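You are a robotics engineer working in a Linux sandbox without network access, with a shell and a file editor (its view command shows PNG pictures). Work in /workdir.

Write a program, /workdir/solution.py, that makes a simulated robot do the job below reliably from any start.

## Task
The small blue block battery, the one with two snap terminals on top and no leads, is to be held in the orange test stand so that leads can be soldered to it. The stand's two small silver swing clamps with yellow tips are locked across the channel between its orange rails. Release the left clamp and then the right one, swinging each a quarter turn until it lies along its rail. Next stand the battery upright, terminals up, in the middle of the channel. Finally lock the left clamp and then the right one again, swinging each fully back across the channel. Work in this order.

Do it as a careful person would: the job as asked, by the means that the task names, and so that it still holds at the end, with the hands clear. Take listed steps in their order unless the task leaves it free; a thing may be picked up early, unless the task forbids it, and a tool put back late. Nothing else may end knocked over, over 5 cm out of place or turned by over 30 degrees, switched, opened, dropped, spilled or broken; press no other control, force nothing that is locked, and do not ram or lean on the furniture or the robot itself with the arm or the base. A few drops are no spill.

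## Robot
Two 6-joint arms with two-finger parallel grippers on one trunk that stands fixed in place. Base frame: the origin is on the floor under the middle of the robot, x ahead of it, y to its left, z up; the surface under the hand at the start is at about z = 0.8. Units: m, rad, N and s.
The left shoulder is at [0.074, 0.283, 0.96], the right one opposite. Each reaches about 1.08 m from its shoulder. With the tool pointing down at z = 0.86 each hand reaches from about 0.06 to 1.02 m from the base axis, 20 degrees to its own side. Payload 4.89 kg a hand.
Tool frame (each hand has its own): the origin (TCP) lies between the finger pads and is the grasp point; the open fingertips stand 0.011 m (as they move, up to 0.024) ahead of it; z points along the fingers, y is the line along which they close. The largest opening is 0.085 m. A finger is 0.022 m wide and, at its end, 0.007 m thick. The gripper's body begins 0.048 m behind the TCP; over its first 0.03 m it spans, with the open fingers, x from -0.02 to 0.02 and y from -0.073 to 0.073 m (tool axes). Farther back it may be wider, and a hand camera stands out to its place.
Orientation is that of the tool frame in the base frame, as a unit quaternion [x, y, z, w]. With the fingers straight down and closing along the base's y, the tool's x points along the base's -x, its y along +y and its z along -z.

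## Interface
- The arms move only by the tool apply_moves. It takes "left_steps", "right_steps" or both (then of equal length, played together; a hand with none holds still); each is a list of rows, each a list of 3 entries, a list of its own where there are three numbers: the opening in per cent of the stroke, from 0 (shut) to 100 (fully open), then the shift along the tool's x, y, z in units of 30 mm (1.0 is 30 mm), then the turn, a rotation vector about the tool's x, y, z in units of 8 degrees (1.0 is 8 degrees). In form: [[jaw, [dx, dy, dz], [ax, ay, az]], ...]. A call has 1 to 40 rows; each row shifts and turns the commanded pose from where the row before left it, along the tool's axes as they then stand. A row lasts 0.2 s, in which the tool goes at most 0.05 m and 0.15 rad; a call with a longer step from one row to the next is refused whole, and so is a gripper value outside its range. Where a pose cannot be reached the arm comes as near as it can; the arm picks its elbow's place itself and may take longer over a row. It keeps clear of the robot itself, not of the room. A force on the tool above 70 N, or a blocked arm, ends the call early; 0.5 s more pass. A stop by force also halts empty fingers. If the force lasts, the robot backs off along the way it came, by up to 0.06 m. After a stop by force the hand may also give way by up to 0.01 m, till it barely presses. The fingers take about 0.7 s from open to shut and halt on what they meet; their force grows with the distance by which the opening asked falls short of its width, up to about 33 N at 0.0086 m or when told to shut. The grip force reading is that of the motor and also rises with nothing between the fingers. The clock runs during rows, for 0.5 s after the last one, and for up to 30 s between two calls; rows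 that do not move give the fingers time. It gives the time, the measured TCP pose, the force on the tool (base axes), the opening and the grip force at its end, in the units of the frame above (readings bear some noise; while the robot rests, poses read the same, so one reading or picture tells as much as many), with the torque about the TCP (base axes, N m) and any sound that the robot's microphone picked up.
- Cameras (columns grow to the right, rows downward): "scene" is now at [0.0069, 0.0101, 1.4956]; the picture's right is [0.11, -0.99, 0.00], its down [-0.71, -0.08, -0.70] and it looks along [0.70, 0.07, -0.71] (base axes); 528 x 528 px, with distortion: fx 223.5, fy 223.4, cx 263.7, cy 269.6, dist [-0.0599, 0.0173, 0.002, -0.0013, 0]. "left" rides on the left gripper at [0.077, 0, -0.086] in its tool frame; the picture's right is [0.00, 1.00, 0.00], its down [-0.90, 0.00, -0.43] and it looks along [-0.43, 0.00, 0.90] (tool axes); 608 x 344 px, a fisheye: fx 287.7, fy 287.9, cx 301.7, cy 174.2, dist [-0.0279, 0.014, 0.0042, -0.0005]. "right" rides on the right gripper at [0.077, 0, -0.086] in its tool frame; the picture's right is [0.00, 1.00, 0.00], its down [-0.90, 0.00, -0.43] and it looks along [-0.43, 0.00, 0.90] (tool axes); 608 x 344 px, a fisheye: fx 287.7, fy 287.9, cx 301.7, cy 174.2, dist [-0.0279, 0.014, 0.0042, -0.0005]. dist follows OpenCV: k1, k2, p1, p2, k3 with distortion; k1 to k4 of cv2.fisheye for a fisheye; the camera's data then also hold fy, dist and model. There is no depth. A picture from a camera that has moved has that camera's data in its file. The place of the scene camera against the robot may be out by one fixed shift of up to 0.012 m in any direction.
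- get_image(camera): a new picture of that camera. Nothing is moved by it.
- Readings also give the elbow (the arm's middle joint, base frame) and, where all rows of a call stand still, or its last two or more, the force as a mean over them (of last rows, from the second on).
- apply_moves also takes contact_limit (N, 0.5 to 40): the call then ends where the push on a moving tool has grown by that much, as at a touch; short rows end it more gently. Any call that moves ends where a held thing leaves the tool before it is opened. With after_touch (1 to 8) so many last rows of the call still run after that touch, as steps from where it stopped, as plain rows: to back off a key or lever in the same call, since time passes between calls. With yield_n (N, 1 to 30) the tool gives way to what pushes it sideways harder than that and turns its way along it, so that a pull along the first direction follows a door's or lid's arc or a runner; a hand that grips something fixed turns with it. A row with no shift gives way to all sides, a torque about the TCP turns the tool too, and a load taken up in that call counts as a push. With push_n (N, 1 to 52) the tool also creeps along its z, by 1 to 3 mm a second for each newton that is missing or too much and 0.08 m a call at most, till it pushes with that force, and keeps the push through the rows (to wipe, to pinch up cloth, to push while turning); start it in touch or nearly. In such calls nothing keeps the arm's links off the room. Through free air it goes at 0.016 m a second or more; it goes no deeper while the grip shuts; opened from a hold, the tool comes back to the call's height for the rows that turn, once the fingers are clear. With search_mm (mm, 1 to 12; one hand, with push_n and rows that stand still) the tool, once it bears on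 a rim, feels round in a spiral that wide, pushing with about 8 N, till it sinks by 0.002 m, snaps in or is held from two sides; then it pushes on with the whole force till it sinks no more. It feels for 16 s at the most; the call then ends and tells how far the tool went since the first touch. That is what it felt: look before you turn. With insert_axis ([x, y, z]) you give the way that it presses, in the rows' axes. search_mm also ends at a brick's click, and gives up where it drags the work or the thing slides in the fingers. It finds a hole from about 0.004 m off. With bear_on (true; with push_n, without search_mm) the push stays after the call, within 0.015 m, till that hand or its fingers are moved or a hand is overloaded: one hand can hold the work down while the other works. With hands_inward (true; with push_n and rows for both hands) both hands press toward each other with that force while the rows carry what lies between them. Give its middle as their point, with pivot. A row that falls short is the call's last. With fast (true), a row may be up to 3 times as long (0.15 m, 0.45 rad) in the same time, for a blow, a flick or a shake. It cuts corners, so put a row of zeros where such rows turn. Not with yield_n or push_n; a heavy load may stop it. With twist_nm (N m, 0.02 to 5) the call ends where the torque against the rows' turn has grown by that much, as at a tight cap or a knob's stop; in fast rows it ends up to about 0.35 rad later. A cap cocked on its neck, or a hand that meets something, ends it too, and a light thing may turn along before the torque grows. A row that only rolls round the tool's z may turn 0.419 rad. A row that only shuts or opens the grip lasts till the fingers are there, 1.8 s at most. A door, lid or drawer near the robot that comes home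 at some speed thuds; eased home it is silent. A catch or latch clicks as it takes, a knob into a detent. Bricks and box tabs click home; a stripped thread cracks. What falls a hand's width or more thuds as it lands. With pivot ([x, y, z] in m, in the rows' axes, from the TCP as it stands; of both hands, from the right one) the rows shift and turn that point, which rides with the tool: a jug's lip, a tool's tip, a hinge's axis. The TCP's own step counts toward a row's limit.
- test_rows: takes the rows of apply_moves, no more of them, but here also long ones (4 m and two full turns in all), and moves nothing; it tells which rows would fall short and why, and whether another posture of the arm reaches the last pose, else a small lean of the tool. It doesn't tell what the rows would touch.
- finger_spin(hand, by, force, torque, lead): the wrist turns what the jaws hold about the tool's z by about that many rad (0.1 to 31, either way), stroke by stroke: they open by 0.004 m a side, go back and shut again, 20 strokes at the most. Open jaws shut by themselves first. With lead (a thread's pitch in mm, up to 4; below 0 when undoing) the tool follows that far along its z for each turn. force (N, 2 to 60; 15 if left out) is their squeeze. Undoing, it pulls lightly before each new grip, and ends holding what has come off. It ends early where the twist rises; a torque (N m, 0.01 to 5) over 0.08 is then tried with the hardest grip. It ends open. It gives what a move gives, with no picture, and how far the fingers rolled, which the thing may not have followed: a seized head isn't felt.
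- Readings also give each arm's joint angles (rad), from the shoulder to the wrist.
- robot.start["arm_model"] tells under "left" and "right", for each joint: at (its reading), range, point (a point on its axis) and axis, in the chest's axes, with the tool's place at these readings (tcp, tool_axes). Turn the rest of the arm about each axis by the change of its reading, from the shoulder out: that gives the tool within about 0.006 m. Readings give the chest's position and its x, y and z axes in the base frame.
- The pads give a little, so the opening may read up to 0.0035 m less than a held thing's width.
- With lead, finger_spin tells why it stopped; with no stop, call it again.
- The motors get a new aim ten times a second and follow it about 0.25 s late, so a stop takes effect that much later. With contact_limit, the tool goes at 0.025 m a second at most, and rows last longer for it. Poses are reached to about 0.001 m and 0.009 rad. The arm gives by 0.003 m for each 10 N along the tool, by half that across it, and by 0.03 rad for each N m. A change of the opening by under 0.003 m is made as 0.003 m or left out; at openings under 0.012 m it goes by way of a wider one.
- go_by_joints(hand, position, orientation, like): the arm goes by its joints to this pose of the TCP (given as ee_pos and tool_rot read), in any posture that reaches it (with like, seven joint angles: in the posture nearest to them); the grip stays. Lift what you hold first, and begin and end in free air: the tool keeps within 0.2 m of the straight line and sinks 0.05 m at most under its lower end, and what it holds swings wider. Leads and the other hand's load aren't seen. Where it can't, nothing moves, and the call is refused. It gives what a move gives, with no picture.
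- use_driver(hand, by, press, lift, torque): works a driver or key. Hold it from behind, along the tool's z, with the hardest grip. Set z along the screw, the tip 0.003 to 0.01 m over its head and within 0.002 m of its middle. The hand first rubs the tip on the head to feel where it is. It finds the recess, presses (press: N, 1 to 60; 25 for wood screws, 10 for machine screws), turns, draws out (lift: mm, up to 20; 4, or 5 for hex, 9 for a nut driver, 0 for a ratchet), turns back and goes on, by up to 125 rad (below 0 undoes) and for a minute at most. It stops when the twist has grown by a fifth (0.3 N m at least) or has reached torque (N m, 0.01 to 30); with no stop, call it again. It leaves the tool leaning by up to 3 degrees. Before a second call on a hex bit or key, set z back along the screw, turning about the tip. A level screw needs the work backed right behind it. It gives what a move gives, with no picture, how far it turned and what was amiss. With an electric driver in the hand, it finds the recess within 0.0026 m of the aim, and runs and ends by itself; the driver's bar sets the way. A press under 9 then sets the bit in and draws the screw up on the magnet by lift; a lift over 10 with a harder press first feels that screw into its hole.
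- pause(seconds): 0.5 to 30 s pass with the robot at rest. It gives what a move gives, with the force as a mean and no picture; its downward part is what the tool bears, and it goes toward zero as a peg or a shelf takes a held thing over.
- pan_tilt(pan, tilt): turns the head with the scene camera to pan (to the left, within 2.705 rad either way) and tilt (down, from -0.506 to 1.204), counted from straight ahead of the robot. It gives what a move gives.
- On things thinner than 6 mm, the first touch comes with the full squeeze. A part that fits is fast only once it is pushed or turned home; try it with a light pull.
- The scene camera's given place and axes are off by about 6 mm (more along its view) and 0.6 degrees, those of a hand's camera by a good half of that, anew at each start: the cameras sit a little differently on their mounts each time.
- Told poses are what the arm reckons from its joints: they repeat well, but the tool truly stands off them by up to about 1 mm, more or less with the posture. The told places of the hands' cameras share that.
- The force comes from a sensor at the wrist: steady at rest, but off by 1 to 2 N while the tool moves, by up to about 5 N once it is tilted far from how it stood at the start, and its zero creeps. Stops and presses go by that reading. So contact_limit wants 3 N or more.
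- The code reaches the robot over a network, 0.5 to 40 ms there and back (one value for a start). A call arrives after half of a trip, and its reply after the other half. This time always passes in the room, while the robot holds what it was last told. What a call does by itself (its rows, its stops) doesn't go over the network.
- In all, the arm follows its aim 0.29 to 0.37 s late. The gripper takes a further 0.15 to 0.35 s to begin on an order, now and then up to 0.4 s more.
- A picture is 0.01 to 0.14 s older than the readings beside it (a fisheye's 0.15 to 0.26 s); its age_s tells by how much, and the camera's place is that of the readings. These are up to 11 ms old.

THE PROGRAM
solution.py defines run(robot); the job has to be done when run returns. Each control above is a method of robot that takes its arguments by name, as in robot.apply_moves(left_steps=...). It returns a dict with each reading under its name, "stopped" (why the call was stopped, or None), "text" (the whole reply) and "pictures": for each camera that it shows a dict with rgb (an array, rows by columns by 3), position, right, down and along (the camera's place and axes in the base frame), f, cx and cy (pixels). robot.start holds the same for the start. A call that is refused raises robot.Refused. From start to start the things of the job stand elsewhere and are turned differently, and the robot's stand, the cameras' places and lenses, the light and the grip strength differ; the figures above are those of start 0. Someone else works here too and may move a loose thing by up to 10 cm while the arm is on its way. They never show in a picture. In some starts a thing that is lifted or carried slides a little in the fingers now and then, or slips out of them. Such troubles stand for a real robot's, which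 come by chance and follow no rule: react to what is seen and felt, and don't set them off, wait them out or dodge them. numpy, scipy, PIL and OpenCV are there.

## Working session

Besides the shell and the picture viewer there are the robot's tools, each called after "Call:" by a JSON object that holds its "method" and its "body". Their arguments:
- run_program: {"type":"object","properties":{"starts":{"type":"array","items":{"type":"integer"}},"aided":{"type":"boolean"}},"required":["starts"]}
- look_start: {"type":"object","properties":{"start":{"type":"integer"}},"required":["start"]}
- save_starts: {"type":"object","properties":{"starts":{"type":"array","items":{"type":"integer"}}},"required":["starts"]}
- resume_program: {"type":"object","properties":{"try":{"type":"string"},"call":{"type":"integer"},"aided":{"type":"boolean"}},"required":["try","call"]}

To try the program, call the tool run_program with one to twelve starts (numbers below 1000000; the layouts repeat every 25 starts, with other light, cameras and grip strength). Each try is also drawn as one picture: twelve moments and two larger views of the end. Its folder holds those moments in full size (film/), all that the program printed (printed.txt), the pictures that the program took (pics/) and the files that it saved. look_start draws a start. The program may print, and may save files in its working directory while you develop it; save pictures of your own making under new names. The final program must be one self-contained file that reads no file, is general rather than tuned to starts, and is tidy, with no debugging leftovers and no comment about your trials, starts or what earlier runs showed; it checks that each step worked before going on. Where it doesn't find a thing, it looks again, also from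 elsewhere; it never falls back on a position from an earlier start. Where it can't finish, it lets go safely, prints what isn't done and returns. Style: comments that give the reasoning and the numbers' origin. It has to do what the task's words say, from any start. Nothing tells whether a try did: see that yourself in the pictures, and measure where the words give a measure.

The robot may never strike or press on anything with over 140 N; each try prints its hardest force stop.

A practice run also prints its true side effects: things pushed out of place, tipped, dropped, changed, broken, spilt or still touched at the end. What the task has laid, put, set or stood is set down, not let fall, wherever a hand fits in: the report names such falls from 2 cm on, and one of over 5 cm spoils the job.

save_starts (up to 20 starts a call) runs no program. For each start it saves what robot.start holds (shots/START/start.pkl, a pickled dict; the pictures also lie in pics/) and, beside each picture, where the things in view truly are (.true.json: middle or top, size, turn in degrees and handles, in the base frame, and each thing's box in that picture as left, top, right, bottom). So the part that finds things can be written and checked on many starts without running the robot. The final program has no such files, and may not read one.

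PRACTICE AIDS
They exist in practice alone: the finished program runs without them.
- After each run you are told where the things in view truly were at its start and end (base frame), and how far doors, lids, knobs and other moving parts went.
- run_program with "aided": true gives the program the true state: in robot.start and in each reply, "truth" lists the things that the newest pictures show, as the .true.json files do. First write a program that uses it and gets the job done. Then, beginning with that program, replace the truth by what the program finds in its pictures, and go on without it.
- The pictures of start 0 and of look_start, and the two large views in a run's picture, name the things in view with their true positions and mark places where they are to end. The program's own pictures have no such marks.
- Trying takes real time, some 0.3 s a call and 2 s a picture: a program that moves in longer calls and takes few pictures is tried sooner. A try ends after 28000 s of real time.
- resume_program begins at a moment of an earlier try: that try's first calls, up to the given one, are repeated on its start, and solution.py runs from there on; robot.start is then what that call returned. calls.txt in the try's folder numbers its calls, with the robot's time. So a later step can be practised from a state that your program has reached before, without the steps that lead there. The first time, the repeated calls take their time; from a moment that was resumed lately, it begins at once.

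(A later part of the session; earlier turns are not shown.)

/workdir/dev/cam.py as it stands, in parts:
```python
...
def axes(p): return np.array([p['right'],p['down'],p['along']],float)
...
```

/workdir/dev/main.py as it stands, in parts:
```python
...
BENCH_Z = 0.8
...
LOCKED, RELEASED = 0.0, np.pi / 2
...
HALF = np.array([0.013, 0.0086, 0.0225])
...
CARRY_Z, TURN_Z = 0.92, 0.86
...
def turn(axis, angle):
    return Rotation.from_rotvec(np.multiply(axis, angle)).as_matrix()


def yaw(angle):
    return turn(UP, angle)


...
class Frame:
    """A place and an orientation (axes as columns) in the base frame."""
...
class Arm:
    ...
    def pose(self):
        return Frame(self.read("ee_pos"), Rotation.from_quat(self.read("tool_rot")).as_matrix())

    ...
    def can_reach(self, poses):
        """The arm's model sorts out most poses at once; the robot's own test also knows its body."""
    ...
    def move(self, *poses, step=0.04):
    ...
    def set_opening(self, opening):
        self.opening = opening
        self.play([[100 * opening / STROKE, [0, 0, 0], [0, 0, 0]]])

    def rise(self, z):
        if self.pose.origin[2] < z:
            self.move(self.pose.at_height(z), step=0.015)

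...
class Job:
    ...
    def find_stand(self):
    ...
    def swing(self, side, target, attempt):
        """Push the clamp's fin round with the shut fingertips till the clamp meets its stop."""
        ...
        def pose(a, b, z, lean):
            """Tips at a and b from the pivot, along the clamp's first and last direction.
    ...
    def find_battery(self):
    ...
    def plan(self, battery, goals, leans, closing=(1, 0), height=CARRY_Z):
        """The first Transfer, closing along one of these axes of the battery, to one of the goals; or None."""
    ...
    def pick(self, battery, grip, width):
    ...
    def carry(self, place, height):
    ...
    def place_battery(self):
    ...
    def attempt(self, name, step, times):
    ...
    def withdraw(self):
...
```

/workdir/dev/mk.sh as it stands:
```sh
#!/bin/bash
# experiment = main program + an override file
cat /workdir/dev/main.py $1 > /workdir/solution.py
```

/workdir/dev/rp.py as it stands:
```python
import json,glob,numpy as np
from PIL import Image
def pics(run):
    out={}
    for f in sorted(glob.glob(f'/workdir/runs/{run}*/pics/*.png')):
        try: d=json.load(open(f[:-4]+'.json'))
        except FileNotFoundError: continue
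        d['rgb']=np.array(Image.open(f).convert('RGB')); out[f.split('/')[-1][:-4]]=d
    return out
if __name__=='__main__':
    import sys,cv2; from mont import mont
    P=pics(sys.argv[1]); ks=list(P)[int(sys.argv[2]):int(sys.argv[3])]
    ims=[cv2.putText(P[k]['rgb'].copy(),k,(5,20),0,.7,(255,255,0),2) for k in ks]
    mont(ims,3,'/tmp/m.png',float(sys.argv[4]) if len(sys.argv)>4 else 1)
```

Call:
{"method": "run_program", "body": {"starts": [101,102,104,105,106,107]}}

```text
start 101: the program ran to its end; ended at 164 s after 121 calls; force stops 0; side effects: none; picture: runs/018_start101/film.png
truly, at the start (base frame, m): left stand clamp middle [0.819, -0.039, 0.848], turned to 90.0 degrees (shut 0.0, open 90.0); right stand clamp middle [0.841, -0.082, 0.848], turned to 90.0 degrees (shut 0.0, open 90.0); block battery middle [0.544, -0.071, 0.824], turned 6.0 degrees; test stand channel top [0.83, -0.06, 0.84], turned -90.0 degrees; servo horn middle [0.651, 0.126, 0.84], turned to -31.0 degrees (shut -60.0, open 60.0); first motor bell middle [0.693, -0.341, 0.815], turned to -0.0 degrees (shut 0.0, open 360.0); first brushless motor middle [0.713, -0.34, 0.817], turned -85.0 degrees; motor lead middle [0.708, -0.33, 0.814]; motor lead middle [0.704, -0.321, 0.812]; second motor bell middle [0.698, -0.406, 0.815], turned to -0.5 degrees (shut 0.0, open 360.0); motor lead middle [0.699, -0.318, 0.809]; second brushless motor middle [0.717, -0.4, 0.816], turned -71.0 degrees; servo middle [0.645, 0.12, 0.819], turned -90.0 degrees; third motor bell middle [0.691, -0.464, 0.815], turned to -0.0 degrees (shut 0.0, open 360.0); motor lead middle [0.718, -0.416, 0.806]; third brushless motor middle [0.71, -0.462, 0.816], turned -85.0 degrees
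truly, at the end (base frame, m): left stand clamp middle [0.819, -0.039, 0.848], turned to 90.0 degrees (shut 0.0, open 90.0); right stand clamp middle [0.841, -0.082, 0.848], turned to 89.9 degrees (shut 0.0, open 90.0); block battery middle [0.829, -0.061, 0.864], turned 0.0 degrees; test stand channel top [0.83, -0.06, 0.84], turned -90.0 degrees
truly, parts that move: left stand clamp turns from 0 (shut) to 90 (open) degrees: 90 at the start, -0 to 90 on the way, 90 at the end; right stand clamp turns from 0 (shut) to 90 (open) degrees: 90 at the start, -0 to 90 on the way, 89.9 at the end; servo horn turns from -60 (shut) to 60 (open) degrees: -31 at the start, -31 to -31 on the way, -31 at the end; first motor bell turns from 0 (shut) to 360 (open) degrees: -0 at the start, -0 to -0 on the way, -0 at the end; second motor bell turns from 0 (shut) to 360 (open) degrees: -0.5 at the start, -0.5 to -0.5 on the way, -0.5 at the end; third motor bell turns from 0 (shut) to 360 (open) degrees: -0 at the start, -0 to -0 on the way, -0 at the end; tachometer power key slides from 0 (shut) to 2 (open) mm: -0 at the start, -0 to -0 on the way, -0 at the end; voltage knob turns from 0 (shut) to 240 (open) degrees: 0 at the start, 0 to 0 on the way, 0 at the end
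stand right [ 0.8297 -0.0597  0.8397] -0.0
Done: find the stand.
swing left 0 True 13.6 90
Done: release the left clamp.
swing right 0 True 13.2 90
Done: release the right clamp.
ends [np.True_, np.False_] [0.24 0.39]
battery [ 0.5441 -0.071   0.8232] 6.8 [ 0. -0.  1.]
plan 0 1 1 [ 0.83  -0.06   0.862]
unmoved [-1.   0.3]
unmoved [-1.6  0.8]
width 0.0177
touch True [-0.3  1.   1.3] [0.0, -0.2, 0.8]
centre [-0.2  2.   0. ] 0.28
touch True [-0.4 -0.2 -0.1] [-0.2, -0.1, 0.6]
centre [-0.3 -0.6  0. ] 0.31
ends [np.True_, np.False_] [0.18 0.46]
battery [ 0.829  -0.0604  0.8634] 0.1 [ 0. -0.  1.]
Done: stand the battery in the channel.
swing left 0 True 12.0 0
Done: lock the left clamp.
swing right 0 True 12.3 0
Done: lock the right clamp.
ends [np.True_, np.False_] [0.22 0.45]
battery [ 0.8289 -0.0602  0.8634] 0.3 [ 0. -0.  1.]
Done: see that the battery still stands.
The battery stands in the stand, both clamps locked.

start 102: the program ran to its end; ended at 186 s after 140 calls; force stops 0; side effects: none; picture: runs/018_start102/film.png
truly, at the start (base frame, m): left stand clamp middle [0.769, 0.112, 0.848], turned to 90.0 degrees (shut 0.0, open 90.0); right stand clamp middle [0.791, 0.068, 0.848], turned to 90.0 degrees (shut 0.0, open 90.0); block battery middle [0.373, 0.171, 0.824], turned 146.0 degrees; test stand channel top [0.78, 0.09, 0.84], turned -90.0 degrees; servo horn middle [0.601, 0.276, 0.84], turned to -31.0 degrees (shut -60.0, open 60.0); servo middle [0.595, 0.27, 0.819], turned -90.0 degrees; supply power key middle [0.798, 0.347, 0.876], slid to -0.0 (shut 0.0, open 0.002); voltage knob middle [0.793, 0.288, 0.864], turned to 0.0 degrees (shut 0.0, open 240.0); supply output key middle [0.798, 0.347, 0.845], slid to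 -0.0 (shut 0.0, open 0.002); servo lead middle [0.603, 0.196, 0.801]; supply lead middle [0.701, 0.206, 0.805]; supply lead middle [0.707, 0.193, 0.805]; servo plug middle [0.59, 0.133, 0.801], turned 180.0 degrees; throttle knob middle [0.617, 0.073, 0.829], turned to 0.0 degrees (shut 0.0, open 240.0); tester power key middle [0.597, 0.036, 0.823], slid to -0.0 (shut 0.0, open 0.002); bench power supply middle [0.892, 0.31, 0.876], turned -90.0 degrees
truly, at the end (base frame, m): left stand clamp middle [0.769, 0.111, 0.848], turned to 90.0 degrees (shut 0.0, open 90.0); right stand clamp middle [0.791, 0.068, 0.848], turned to 90.0 degrees (shut 0.0, open 90.0); block battery middle [0.78, 0.089, 0.864], turned -179.0 degrees; test stand channel top [0.78, 0.09, 0.84], turned -90.0 degrees; servo horn middle [0.601, 0.276, 0.84], turned to -31.0 degrees (shut -60.0, open 60.0); fifth propeller nut middle [0.611, -0.394, 0.814], turned -102.0 degrees; fifth propeller washer middle [0.616, -0.395, 0.814], turned -102.0 degrees; third motor phase b bullet plug middle [0.604, -0.351, 0.805], turned 93.0 degrees; fourth propeller nut middle [0.62, -0.342, 0.814], turned -112.0 degrees; third motor phase a bullet plug middle [0.6, -0.335, 0.803], turned 82.0 degrees; servo middle [0.595, 0.27, 0.819], turned -90.0 degrees; third propeller nut middle [0.613, -0.316, 0.813], turned -85.0 degrees; fifth motor bell middle [0.642, -0.401, 0.814], turned to 0.0 degrees (shut 0.0, open 360.0); third propeller washer middle [0.621, -0.315, 0.813], turned -83.0 degrees; fourth motor bell middle [0.651, -0.354, 0.814], turned to 0.1 degrees (shut 0.0, open 360.0); fifth brushless motor middle [0.661, -0.405, 0.815], turned -102.0 degrees
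truly, parts that move: left stand clamp turns from 0 (shut) to 90 (open) degrees: 90 at the start, -0 to 90 on the way, 90 at the end; right stand clamp turns from 0 (shut) to 90 (open) degrees: 90 at the start, -0 to 90 on the way, 90 at the end; servo horn turns from -60 (shut) to 60 (open) degrees: -31 at the start, -31 to -31 on the way, -31 at the end; supply power key slides from 0 (shut) to 2 (open) mm: -0 at the start, -0 to -0 on the way, -0 at the end; voltage knob turns from 0 (shut) to 240 (open) degrees: 0 at the start, 0 to 0 on the way, 0 at the end; supply output key slides from 0 (shut) to 2 (open) mm: -0 at the start, -0 to -0 on the way, -0 at the end; throttle knob turns from 0 (shut) to 240 (open) degrees: 0 at the start, 0 to 0 on the way, 0 at the end; tester power key slides from 0 (shut) to 2 (open) mm: -0 at the start, -0 to -0 on the way, -0 at the end
stand left [0.7797 0.0896 0.8406] 0.1
Done: find the stand.
swing left 0 True 13.4 90
Done: release the left clamp.
swing right 0 True 12.8 90
Done: release the right clamp.
ends [np.True_, np.False_] [0.22 0.91]
battery [0.3732 0.1709 0.8231] -33.3 [ 0. -0.  1.]
plan 0 1 1 [0.78  0.09  0.863]
unmoved [-0.6  0.4]
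unmoved [-0.8  0.3]
width 0.0177
Setback (stand the battery in the channel): stopped in row 5 (left hand): the held thing left the tool; the commanded pose is now the measured one.
ends [np.True_, np.False_] [0.25 0.93]
battery [0.4185 0.159  0.823 ] -28.9 [ 0. -0.  1.]
plan 0 1 1 [0.78  0.09  0.863]
unmoved [-0.8  0.4]
unmoved [-0.9  0.3]
width 0.0177
touch True [ 0.6 -1.1 -0.3] [-0.1, 0.1, 0.2]
centre [ 0.8 -0.8  0. ] 0.27
ends [np.True_, np.False_] [0.34 0.87]
battery [0.7804 0.0887 0.864 ] 1.5 [ 0. -0.  1.]
Done: stand the battery in the channel.
swing left 0 True 11.7 0
Done: lock the left clamp.
swing right 0 True 12.6 2
Done: lock the right clamp.
ends [np.True_, np.False_] [0.39 0.89]
battery [0.7803 0.0886 0.8637] 1.4 [ 0. -0.  1.]
Done: see that the battery still stands.
The battery stands in the stand, both clamps locked.

start 104: the program ran to its end; ended at 162 s after 116 calls; force stops 0; side effects: none; picture: runs/018_start104/film.png
truly, at the start (base frame, m): right stand clamp middle [0.891, -0.032, 0.848], turned to 90.0 degrees (shut 0.0, open 90.0); block battery middle [0.567, 0.013, 0.824], turned -100.0 degrees; test stand channel top [0.88, -0.01, 0.84], turned -90.0 degrees; servo horn middle [0.701, 0.176, 0.84], turned to -31.0 degrees (shut -60.0, open 60.0); servo middle [0.695, 0.17, 0.819], turned -90.0 degrees; servo lead middle [0.703, 0.096, 0.801]; servo plug middle [0.69, 0.033, 0.801], turned 180.0 degrees; supply lead middle [0.801, 0.106, 0.805]; throttle knob middle [0.716, -0.027, 0.829], turned to 0.0 degrees (shut 0.0, open 240.0); supply lead middle [0.807, 0.093, 0.805]; voltage knob middle [0.893, 0.188, 0.864], turned to 0.0 degrees (shut 0.0, open 240.0); supply power key middle [0.898, 0.247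, 0.876], slid to -0.0 (shut 0.0, open 0.002); servo tester middle [0.71, -0.04, 0.815], turned -90.0 degrees; tester power key middle [0.697, -0.064, 0.823], slid to -0.0 (shut 0.0, open 0.002); supply output key middle [0.898, 0.247, 0.845], slid to -0.0 (shut 0.0, open 0.002); first motor phase a bullet plug middle [0.747, -0.212, 0.803], turned -47.0 degrees
truly, at the end (base frame, m): left stand clamp middle [0.869, 0.011, 0.848], turned to 90.0 degrees (shut 0.0, open 90.0); right stand clamp middle [0.891, -0.032, 0.848], turned to 90.0 degrees (shut 0.0, open 90.0); block battery middle [0.881, -0.01, 0.864], turned 180.0 degrees; test stand channel top [0.88, -0.01, 0.84], turned -90.0 degrees
truly, parts that move: right stand clamp turns from 0 (shut) to 90 (open) degrees: 90 at the start, -0 to 90 on the way, 90 at the end; servo horn turns from -60 (shut) to 60 (open) degrees: -31 at the start, -31 to -31 on the way, -31 at the end; throttle knob turns from 0 (shut) to 240 (open) degrees: 0 at the start, 0 to 0 on the way, 0 at the end; voltage knob turns from 0 (shut) to 240 (open) degrees: 0 at the start, 0 to 0 on the way, 0 at the end; supply power key slides from 0 (shut) to 2 (open) mm: -0 at the start, -0 to -0 on the way, -0 at the end; tester power key slides from 0 (shut) to 2 (open) mm: -0 at the start, -0 to -0 on the way, -0 at the end; supply output key slides from 0 (shut) to 2 (open) mm: -0 at the start, -0 to -0 on the way, -0 at the end; first motor bell turns from 0 (shut) to 360 (open) degrees: -0 at the start, -0 to -0 on the way, -0 at the end
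stand right [ 0.8802 -0.0102  0.8404] 0.0
Done: find the stand.
swing left 24 True 13.3 90
Done: release the left clamp.
swing right 24 True 9.8 90
Done: release the right clamp.
ends [np.True_, np.False_] [0.21 0.41]
battery [0.5677 0.0126 0.8231] 80.1 [ 0. -0.  1.]
plan 6 1 1 [ 0.88  -0.01   0.863]
unmoved [-0.7  0.3]
unmoved [-1.   0.6]
width 0.0176
touch True [0.  0.7 0.4] [0.2, 0.2, 1.0]
centre [0.9 0.  0. ] 0.33
ends [np.True_, np.False_] [0.39 0.92]
battery [ 0.8809 -0.0103  0.8642] 0.9 [ 0. -0.  1.]
Done: stand the battery in the channel.
swing left 24 True 12.5 0
Done: lock the left clamp.
swing right 24 True 12.0 0
Done: lock the right clamp.
ends [np.True_, np.False_] [0.38 0.86]
battery [ 0.8809 -0.0101  0.864 ] -179.2 [ 0. -0.  1.]
Done: see that the battery still stands.
The battery stands in the stand, both clamps locked.

start 105: the program ran to its end; ended at 163 s after 115 calls; force stops 0; side effects: none; picture: runs/018_start105/film.png
truly, at the start (base frame, m): block battery middle [0.569, -0.184, 0.824], turned 84.0 degrees; test stand channel top [0.83, 0.04, 0.84], turned -90.0 degrees; servo horn middle [0.651, 0.226, 0.84], turned to -31.0 degrees (shut -60.0, open 60.0); servo middle [0.645, 0.22, 0.819], turned -90.0 degrees; first motor bell middle [0.693, -0.241, 0.815], turned to -0.0 degrees (shut 0.0, open 360.0); motor lead middle [0.699, -0.218, 0.809]; motor lead middle [0.704, -0.221, 0.812]; second motor bell middle [0.698, -0.306, 0.815], turned to -0.5 degrees (shut 0.0, open 360.0); first brushless motor middle [0.713, -0.24, 0.817], turned -85.0 degrees; servo lead middle [0.653, 0.146, 0.801]; second brushless motor middle [0.717, -0.3, 0.816], turned -71.0 degrees; third motor phase a bullet plug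 middle [0.65, -0.385, 0.803], turned 82.0 degrees; third motor bell middle [0.691, -0.364, 0.815], turned to -0.0 degrees (shut 0.0, open 360.0); fourth propeller nut middle [0.67, -0.392, 0.814], turned -112.0 degrees; third motor phase b bullet plug middle [0.654, -0.401, 0.805], turned 93.0 degrees; fourth propeller washer middle [0.679, -0.396, 0.814], turned -111.0 degrees
truly, at the end (base frame, m): left stand clamp middle [0.819, 0.061, 0.848], turned to 90.0 degrees (shut 0.0, open 90.0); right stand clamp middle [0.841, 0.018, 0.848], turned to 90.0 degrees (shut 0.0, open 90.0); block battery middle [0.828, 0.039, 0.864], turned 0.0 degrees; test stand channel top [0.83, 0.04, 0.84], turned -90.0 degrees
truly, parts that move: servo horn turns from -60 (shut) to 60 (open) degrees: -31 at the start, -31 to -31 on the way, -31 at the end; first motor bell turns from 0 (shut) to 360 (open) degrees: -0 at the start, -0 to -0 on the way, -0 at the end; second motor bell turns from 0 (shut) to 360 (open) degrees: -0.5 at the start, -0.5 to -0.5 on the way, -0.5 at the end; third motor bell turns from 0 (shut) to 360 (open) degrees: -0 at the start, -0 to -0 on the way, -0 at the end; throttle knob turns from 0 (shut) to 240 (open) degrees: 0 at the start, 0 to 0 on the way, 0 at the end; supply power key slides from 0 (shut) to 2 (open) mm: -0 at the start, -0 to -0 on the way, -0 at the end; tester power key slides from 0 (shut) to 2 (open) mm: -0 at the start, -0 to -0 on the way, -0 at the end; voltage knob turns from 0 (shut) to 240 (open) degrees: 0 at the start, 0 to 0 on the way, 0 at the end
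stand left [0.831  0.0391 0.842 ] 0.1
Done: find the stand.
swing left 0 True 12.0 90
Done: release the left clamp.
swing right 0 True 13.9 90
Done: release the right clamp.
ends [np.True_, np.False_] [0.28 0.92]
battery [ 0.57   -0.185   0.8244] 83.8 [ 0. -0.  1.]
plan 0 1 1 [0.831 0.039 0.865]
unmoved [-2.3  0.9]
unmoved [-2.5  0.8]
width 0.0175
touch True [ 0.5 -0.9 16.4] [-0.2, -0.1, 1.0]
centre [ 1.6 -0.5  0. ] 0.98
ends [np.True_, np.False_] [0.18 0.91]
battery [0.8299 0.0384 0.8656] -179.1 [ 0. -0.  1.]
Done: stand the battery in the channel.
swing left 0 True 11.8 2
Done: lock the left clamp.
swing right 24 True 12.3 0
Done: lock the right clamp.
ends [np.True_, np.False_] [0.25 0.91]
battery [0.8299 0.0382 0.865 ] 1.0 [ 0. -0.  1.]
Done: see that the battery still stands.
The battery stands in the stand, both clamps locked.

start 106: the program ran to its end; ended at 158 s after 116 calls; force stops 0; side effects: none; picture: runs/018_start106/film.png
truly, at the start (base frame, m): left stand clamp middle [0.669, 0.011, 0.848], turned to 90.0 degrees (shut 0.0, open 90.0); right stand clamp middle [0.691, -0.032, 0.848], turned to 90.0 degrees (shut 0.0, open 90.0); block battery middle [0.394, -0.123, 0.824], turned 35.0 degrees; test stand channel top [0.68, -0.01, 0.84], turned -90.0 degrees; first brushless motor middle [0.563, -0.29, 0.817], turned -85.0 degrees; motor lead middle [0.558, -0.28, 0.814]; first motor bell middle [0.543, -0.291, 0.815], turned to -0.0 degrees (shut 0.0, open 360.0); motor lead middle [0.554, -0.271, 0.812]; second brushless motor middle [0.567, -0.35, 0.816], turned -71.0 degrees; motor lead middle [0.549, -0.268, 0.809]; second motor bell middle [0.548, -0.356, 0.815], turned to -0.5 degrees (shut 0.0, open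 360.0); supply power key middle [0.698, 0.247, 0.876], slid to -0.0 (shut 0.0, open 0.002); voltage knob middle [0.693, 0.188, 0.864], turned to 0.0 degrees (shut 0.0, open 240.0); second propeller washer middle [0.524, -0.364, 0.813], turned -72.0 degrees; second propeller nut middle [0.52, -0.366, 0.813], turned -71.0 degrees; first motor phase c bullet plug middle [0.546, -0.243, 0.803], turned 76.0 degrees
truly, at the end (base frame, m): left stand clamp middle [0.669, 0.011, 0.848], turned to 90.0 degrees (shut 0.0, open 90.0); right stand clamp middle [0.691, -0.032, 0.848], turned to 90.0 degrees (shut 0.0, open 90.0); block battery middle [0.681, -0.011, 0.864], turned 0.0 degrees; test stand channel top [0.68, -0.01, 0.84], turned -90.0 degrees; third propeller nut middle [0.513, -0.416, 0.813], turned -85.0 degrees; fourth propeller nut middle [0.52, -0.442, 0.814], turned -112.0 degrees; third propeller washer middle [0.521, -0.416, 0.813], turned -83.0 degrees; fifth propeller nut middle [0.511, -0.494, 0.814], turned -102.0 degrees; second propeller nut middle [0.52, -0.366, 0.813], turned -71.0 degrees; third motor phase b bullet plug middle [0.504, -0.451, 0.805], turned 93.0 degrees; third motor phase a bullet plug middle [0.5, -0.435, 0.803], turned 82.0 degrees; third motor bell middle [0.541, -0.414, 0.815], turned to -0.0 degrees (shut 0.0, open 360.0); fifth propeller washer middle [0.516, -0.495, 0.814], turned -102.0 degrees; second propeller washer middle [0.524, -0.364, 0.813], turned -72.0 degrees; fourth motor bell middle [0.551, -0.454, 0.814], turned to 0.1 degrees (shut 0.0, open 360.0); third brushless motor middle [0.56, -0.412, 0.816], turned -85.0 degrees
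truly, parts that move: left stand clamp turns from 0 (shut) to 90 (open) degrees: 90 at the start, -0 to 90 on the way, 90 at the end; right stand clamp turns from 0 (shut) to 90 (open) degrees: 90 at the start, -0 to 90 on the way, 90 at the end; first motor bell turns from 0 (shut) to 360 (open) degrees: -0 at the start, -0 to -0 on the way, -0 at the end; second motor bell turns from 0 (shut) to 360 (open) degrees: -0.5 at the start, -0.5 to -0.5 on the way, -0.5 at the end; supply power key slides from 0 (shut) to 2 (open) mm: -0 at the start, -0 to -0 on the way, -0 at the end; voltage knob turns from 0 (shut) to 240 (open) degrees: 0 at the start, 0 to 0 on the way, 0 at the end; tachometer power key slides from 0 (shut) to 2 (open) mm: -0 at the start, -0 to -0 on the way, -0 at the end; throttle knob turns from 0 (shut) to 240 (open) degrees: 0 at the start, 0 to 0 on the way, 0 at the end
stand right [ 0.6801 -0.0092  0.8399] 0.2
Done: find the stand.
swing left 0 True 13.3 90
Done: release the left clamp.
swing right 0 True 13.8 90
Done: release the right clamp.
ends [np.False_, np.True_] [0.9  0.23]
battery [ 0.3944 -0.122   0.8224] 34.8 [ 0. -0.  1.]
plan 0 1 1 [ 0.68  -0.009  0.862]
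unmoved [-0.9  0.6]
unmoved [-0.8  0.3]
width 0.0175
touch True [ 0.9 -0.4  0.4] [0.4, 0.2, 0.9]
centre [ 1.4 -0.4  0. ] 0.23
ends [np.True_, np.False_] [0.34 0.88]
battery [ 0.6809 -0.0094  0.8634] -0.1 [ 0. -0.  1.]
Done: stand the battery in the channel.
swing left 0 True 12.0 0
Done: lock the left clamp.
swing right 0 True 12.6 0
Done: lock the right clamp.
ends [np.True_, np.False_] [0.38 0.87]
battery [ 0.6809 -0.0095  0.8636] -179.1 [ 0. -0.  1.]
Done: see that the battery still stands.
The battery stands in the stand, both clamps locked.

start 107: the program ran to its end; ended at 165 s after 116 calls; force stops 0; side effects: none; picture: runs/018_start107/film.png
truly, at the start (base frame, m): left stand clamp middle [0.769, 0.111, 0.848], turned to 90.0 degrees (shut 0.0, open 90.0); right stand clamp middle [0.791, 0.068, 0.848], turned to 90.0 degrees (shut 0.0, open 90.0); block battery middle [0.541, -0.172, 0.824], turned -143.0 degrees; test stand channel top [0.78, 0.09, 0.84], turned -90.0 degrees; second propeller washer middle [0.624, -0.264, 0.813], turned -72.0 degrees; first motor bell middle [0.643, -0.191, 0.815], turned to -0.0 degrees (shut 0.0, open 360.0); second motor bell middle [0.648, -0.256, 0.815], turned to -0.5 degrees (shut 0.0, open 360.0); first brushless motor middle [0.663, -0.19, 0.817], turned -85.0 degrees; second brushless motor middle [0.667, -0.25, 0.816], turned -71.0 degrees; motor lead middle [0.658, -0.18, 0.814]; motor lead middle [0.654, -0.171, 0.812]; motor lead middle [0.649, -0.168, 0.809]; third motor bell middle [0.641, -0.314, 0.815], turned to -0.0 degrees (shut 0.0, open 360.0); third brushless motor middle [0.66, -0.312, 0.816], turned -85.0 degrees; motor lead middle [0.668, -0.266, 0.806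]; fourth propeller nut middle [0.62, -0.342, 0.814], turned -112.0 degrees
truly, at the end (base frame, m): left stand clamp middle [0.769, 0.111, 0.848], turned to 90.0 degrees (shut 0.0, open 90.0); right stand clamp middle [0.791, 0.068, 0.848], turned to 90.0 degrees (shut 0.0, open 90.0); block battery middle [0.78, 0.09, 0.864], turned 180.0 degrees; test stand channel top [0.78, 0.09, 0.84], turned -90.0 degrees; servo horn middle [0.601, 0.276, 0.84], turned to -31.0 degrees (shut -60.0, open 60.0); fifth propeller nut middle [0.611, -0.394, 0.814], turned -102.0 degrees; fifth propeller washer middle [0.616, -0.395, 0.814], turned -102.0 degrees; third motor phase b bullet plug middle [0.604, -0.351, 0.805], turned 93.0 degrees; fourth propeller nut middle [0.62, -0.342, 0.814], turned -112.0 degrees; third motor phase a bullet plug middle [0.6, -0.335, 0.803], turned 82.0 degrees; third propeller nut middle [0.613, -0.316, 0.813], turned -85.0 degrees; servo middle [0.595, 0.27, 0.819], turned -90.0 degrees; fifth motor bell middle [0.642, -0.401, 0.814], turned to 0.0 degrees (shut 0.0, open 360.0); third propeller washer middle [0.621, -0.316, 0.813], turned -83.0 degrees; fourth motor bell middle [0.651, -0.354, 0.814], turned to 0.1 degrees (shut 0.0, open 360.0); fifth brushless motor middle [0.661, -0.405, 0.815], turned -102.0 degrees
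truly, parts that move: left stand clamp turns from 0 (shut) to 90 (open) degrees: 90 at the start, -0 to 90 on the way, 90 at the end; right stand clamp turns from 0 (shut) to 90 (open) degrees: 90 at the start, -0 to 90 on the way, 90 at the end; first motor bell turns from 0 (shut) to 360 (open) degrees: -0 at the start, -0 to -0 on the way, -0 at the end; second motor bell turns from 0 (shut) to 360 (open) degrees: -0.5 at the start, -0.5 to -0.5 on the way, -0.5 at the end; third motor bell turns from 0 (shut) to 360 (open) degrees: -0 at the start, -0 to -0 on the way, -0 at the end; supply power key slides from 0 (shut) to 2 (open) mm: -0 at the start, -0 to -0 on the way, -0 at the end; servo horn turns from -60 (shut) to 60 (open) degrees: -31 at the start, -31 to -31 on the way, -31 at the end; voltage knob turns from 0 (shut) to 240 (open) degrees: 0 at the start, 0 to 0 on the way, 0 at the end
stand left [0.7806 0.0901 0.84  ] 0.1
Done: find the stand.
swing left 0 True 12.4 90
Done: release the left clamp.
swing right 0 True 13.7 90
Done: release the right clamp.
ends [np.True_, np.False_] [0.24 0.63]
battery [ 0.5412 -0.1715  0.8237] 37.6 [ 0. -0.  1.]
plan 0 1 1 [0.781 0.09  0.862]
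unmoved [-1.2  0.4]
unmoved [-2.7  0.3]
width 0.0176
touch True [0.1 0.3 1.2] [0.4, -0.2, 0.9]
centre [0.5 0.5 0. ] 0.35
ends [np.True_, np.False_] [0.24 0.44]
battery [0.7808 0.0908 0.8639] -179.5 [ 0. -0.  1.]
Done: stand the battery in the channel.
swing left 0 True 11.6 0
Done: lock the left clamp.
swing right 0 True 12.4 0
Done: lock the right clamp.
ends [np.True_, np.False_] [0.23 0.52]
battery [0.7805 0.0907 0.8636] 1.0 [ 0. -0.  1.]
Done: see that the battery still stands.
The battery stands in the stand, both clamps locked.
```

```bash
cd /workdir/dev; ls ../runs/018_start105/pics | grep png | tr '\n' ' '; python rp.py 018_start105 12 21 0.75
```

```text
000_left.png 000_right.png 000_scene.png 006_left.png 010_left.png 015_left.png 020_left.png 033_left.png 047_left.png 052_left.png 056_left.png 061_left.png 067_left.png 071_left.png 078_left.png 085_left.png 090_left.png 094_left.png 109_left.png 122_left.png 127_left.png 131_left.png 135_left.png 
```

View /tmp/m.png

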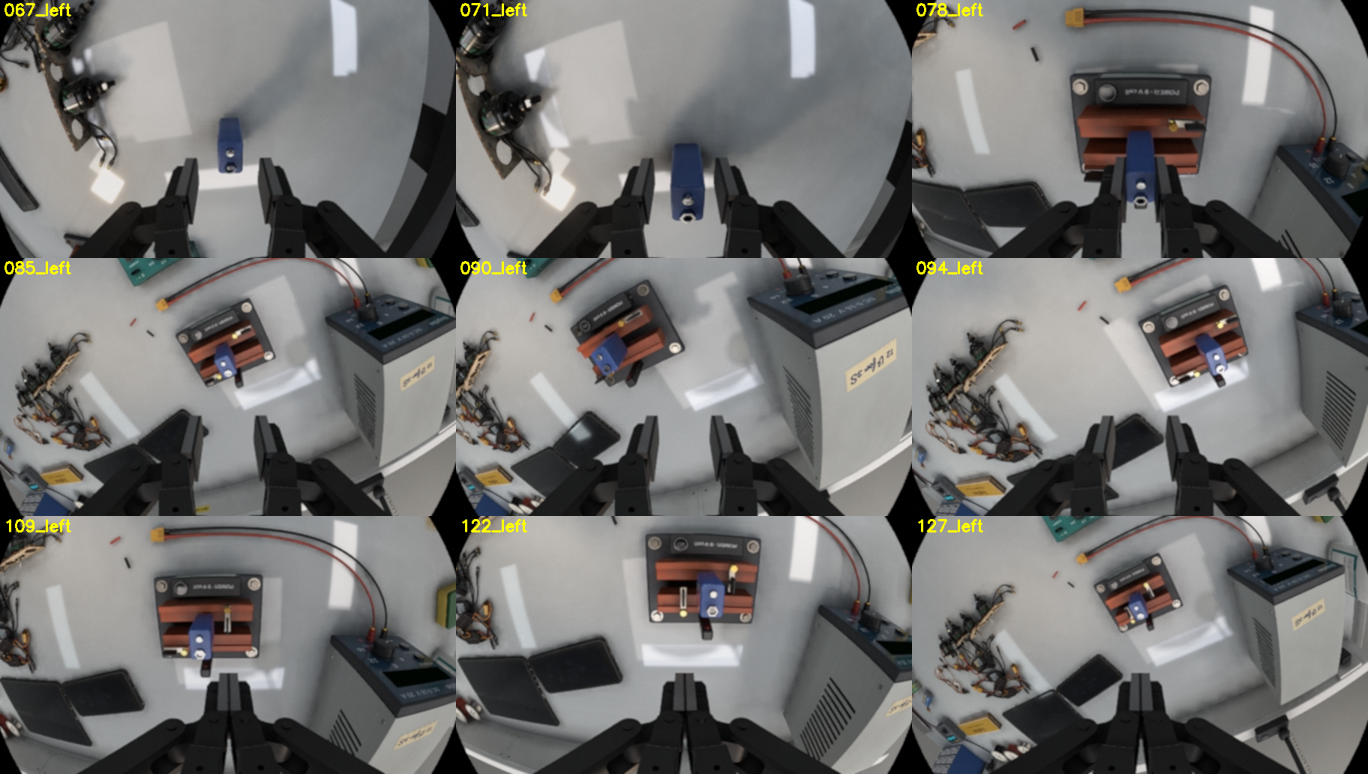

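```bash
cd /workdir/dev; cat > ovdrop.py <<'E'


def run(robot):
    import json
    job = Job(robot)
    rng = np.random.default_rng(int(robot.start["pictures"]["scene"]["rgb"].sum()))
    job.attempt("stand", lambda _: job.find_stand(), 3)
    arm, stand = job.arm, job.stand
    job.attempt("l", lambda n: job.swing("left", RELEASED, n), 3)
    job.attempt("r", lambda n: job.swing("right", RELEASED, n), 3)
    for k in range(3):
        b = job.find_battery()
        kind = rng.choice(KINDS)
        share = {"stand": rng.uniform(0.85, 1.0), "mid": rng.uniform(0.3, 0.8), "near": rng.uniform(0.15, 0.3)}[kind]
        to = job.first_seen + share * (stand.origin - job.first_seen) + rng.normal(0, 0.01, 3)
        t = job.plan(b, [Frame([*to[:2], 0.89], yaw(a)) for a in rng.uniform(-3, 3, 8)], [0, 10, 20, 30], closing=[1])
        job.pick(b, t.grip, t.width); 
        try:
            job.carry(t.place, CARRY_Z)
            p = arm.pose
            for _ in range(20):
                q = Frame(p.origin, turn([np.cos(a := rng.uniform(0, 6.3)), np.sin(a), 0], rng.uniform(0.4, 0.8)) @ p.axes)
                if q.axes[2, 2] < -0.7 and arm.can_reach([q]):
                    arm.move(q); break
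        except Setback as e: print(e)
        arm.set_opening(0.05)
        job.last_seen = np.r_[arm.pose.origin[:2], BENCH_Z + HALF[2]]
        arm.rise(0.95)
        print("=== dropped", kind, np.round(to, 3))
        ok = job.attempt("place", lambda _: job.place_battery(), 5)
        if not ok: break
    job.withdraw()

KINDS = ["stand", "mid", "near", "stand"]
E
./mk.sh ovdrop.py
```

```text
(no output)
```

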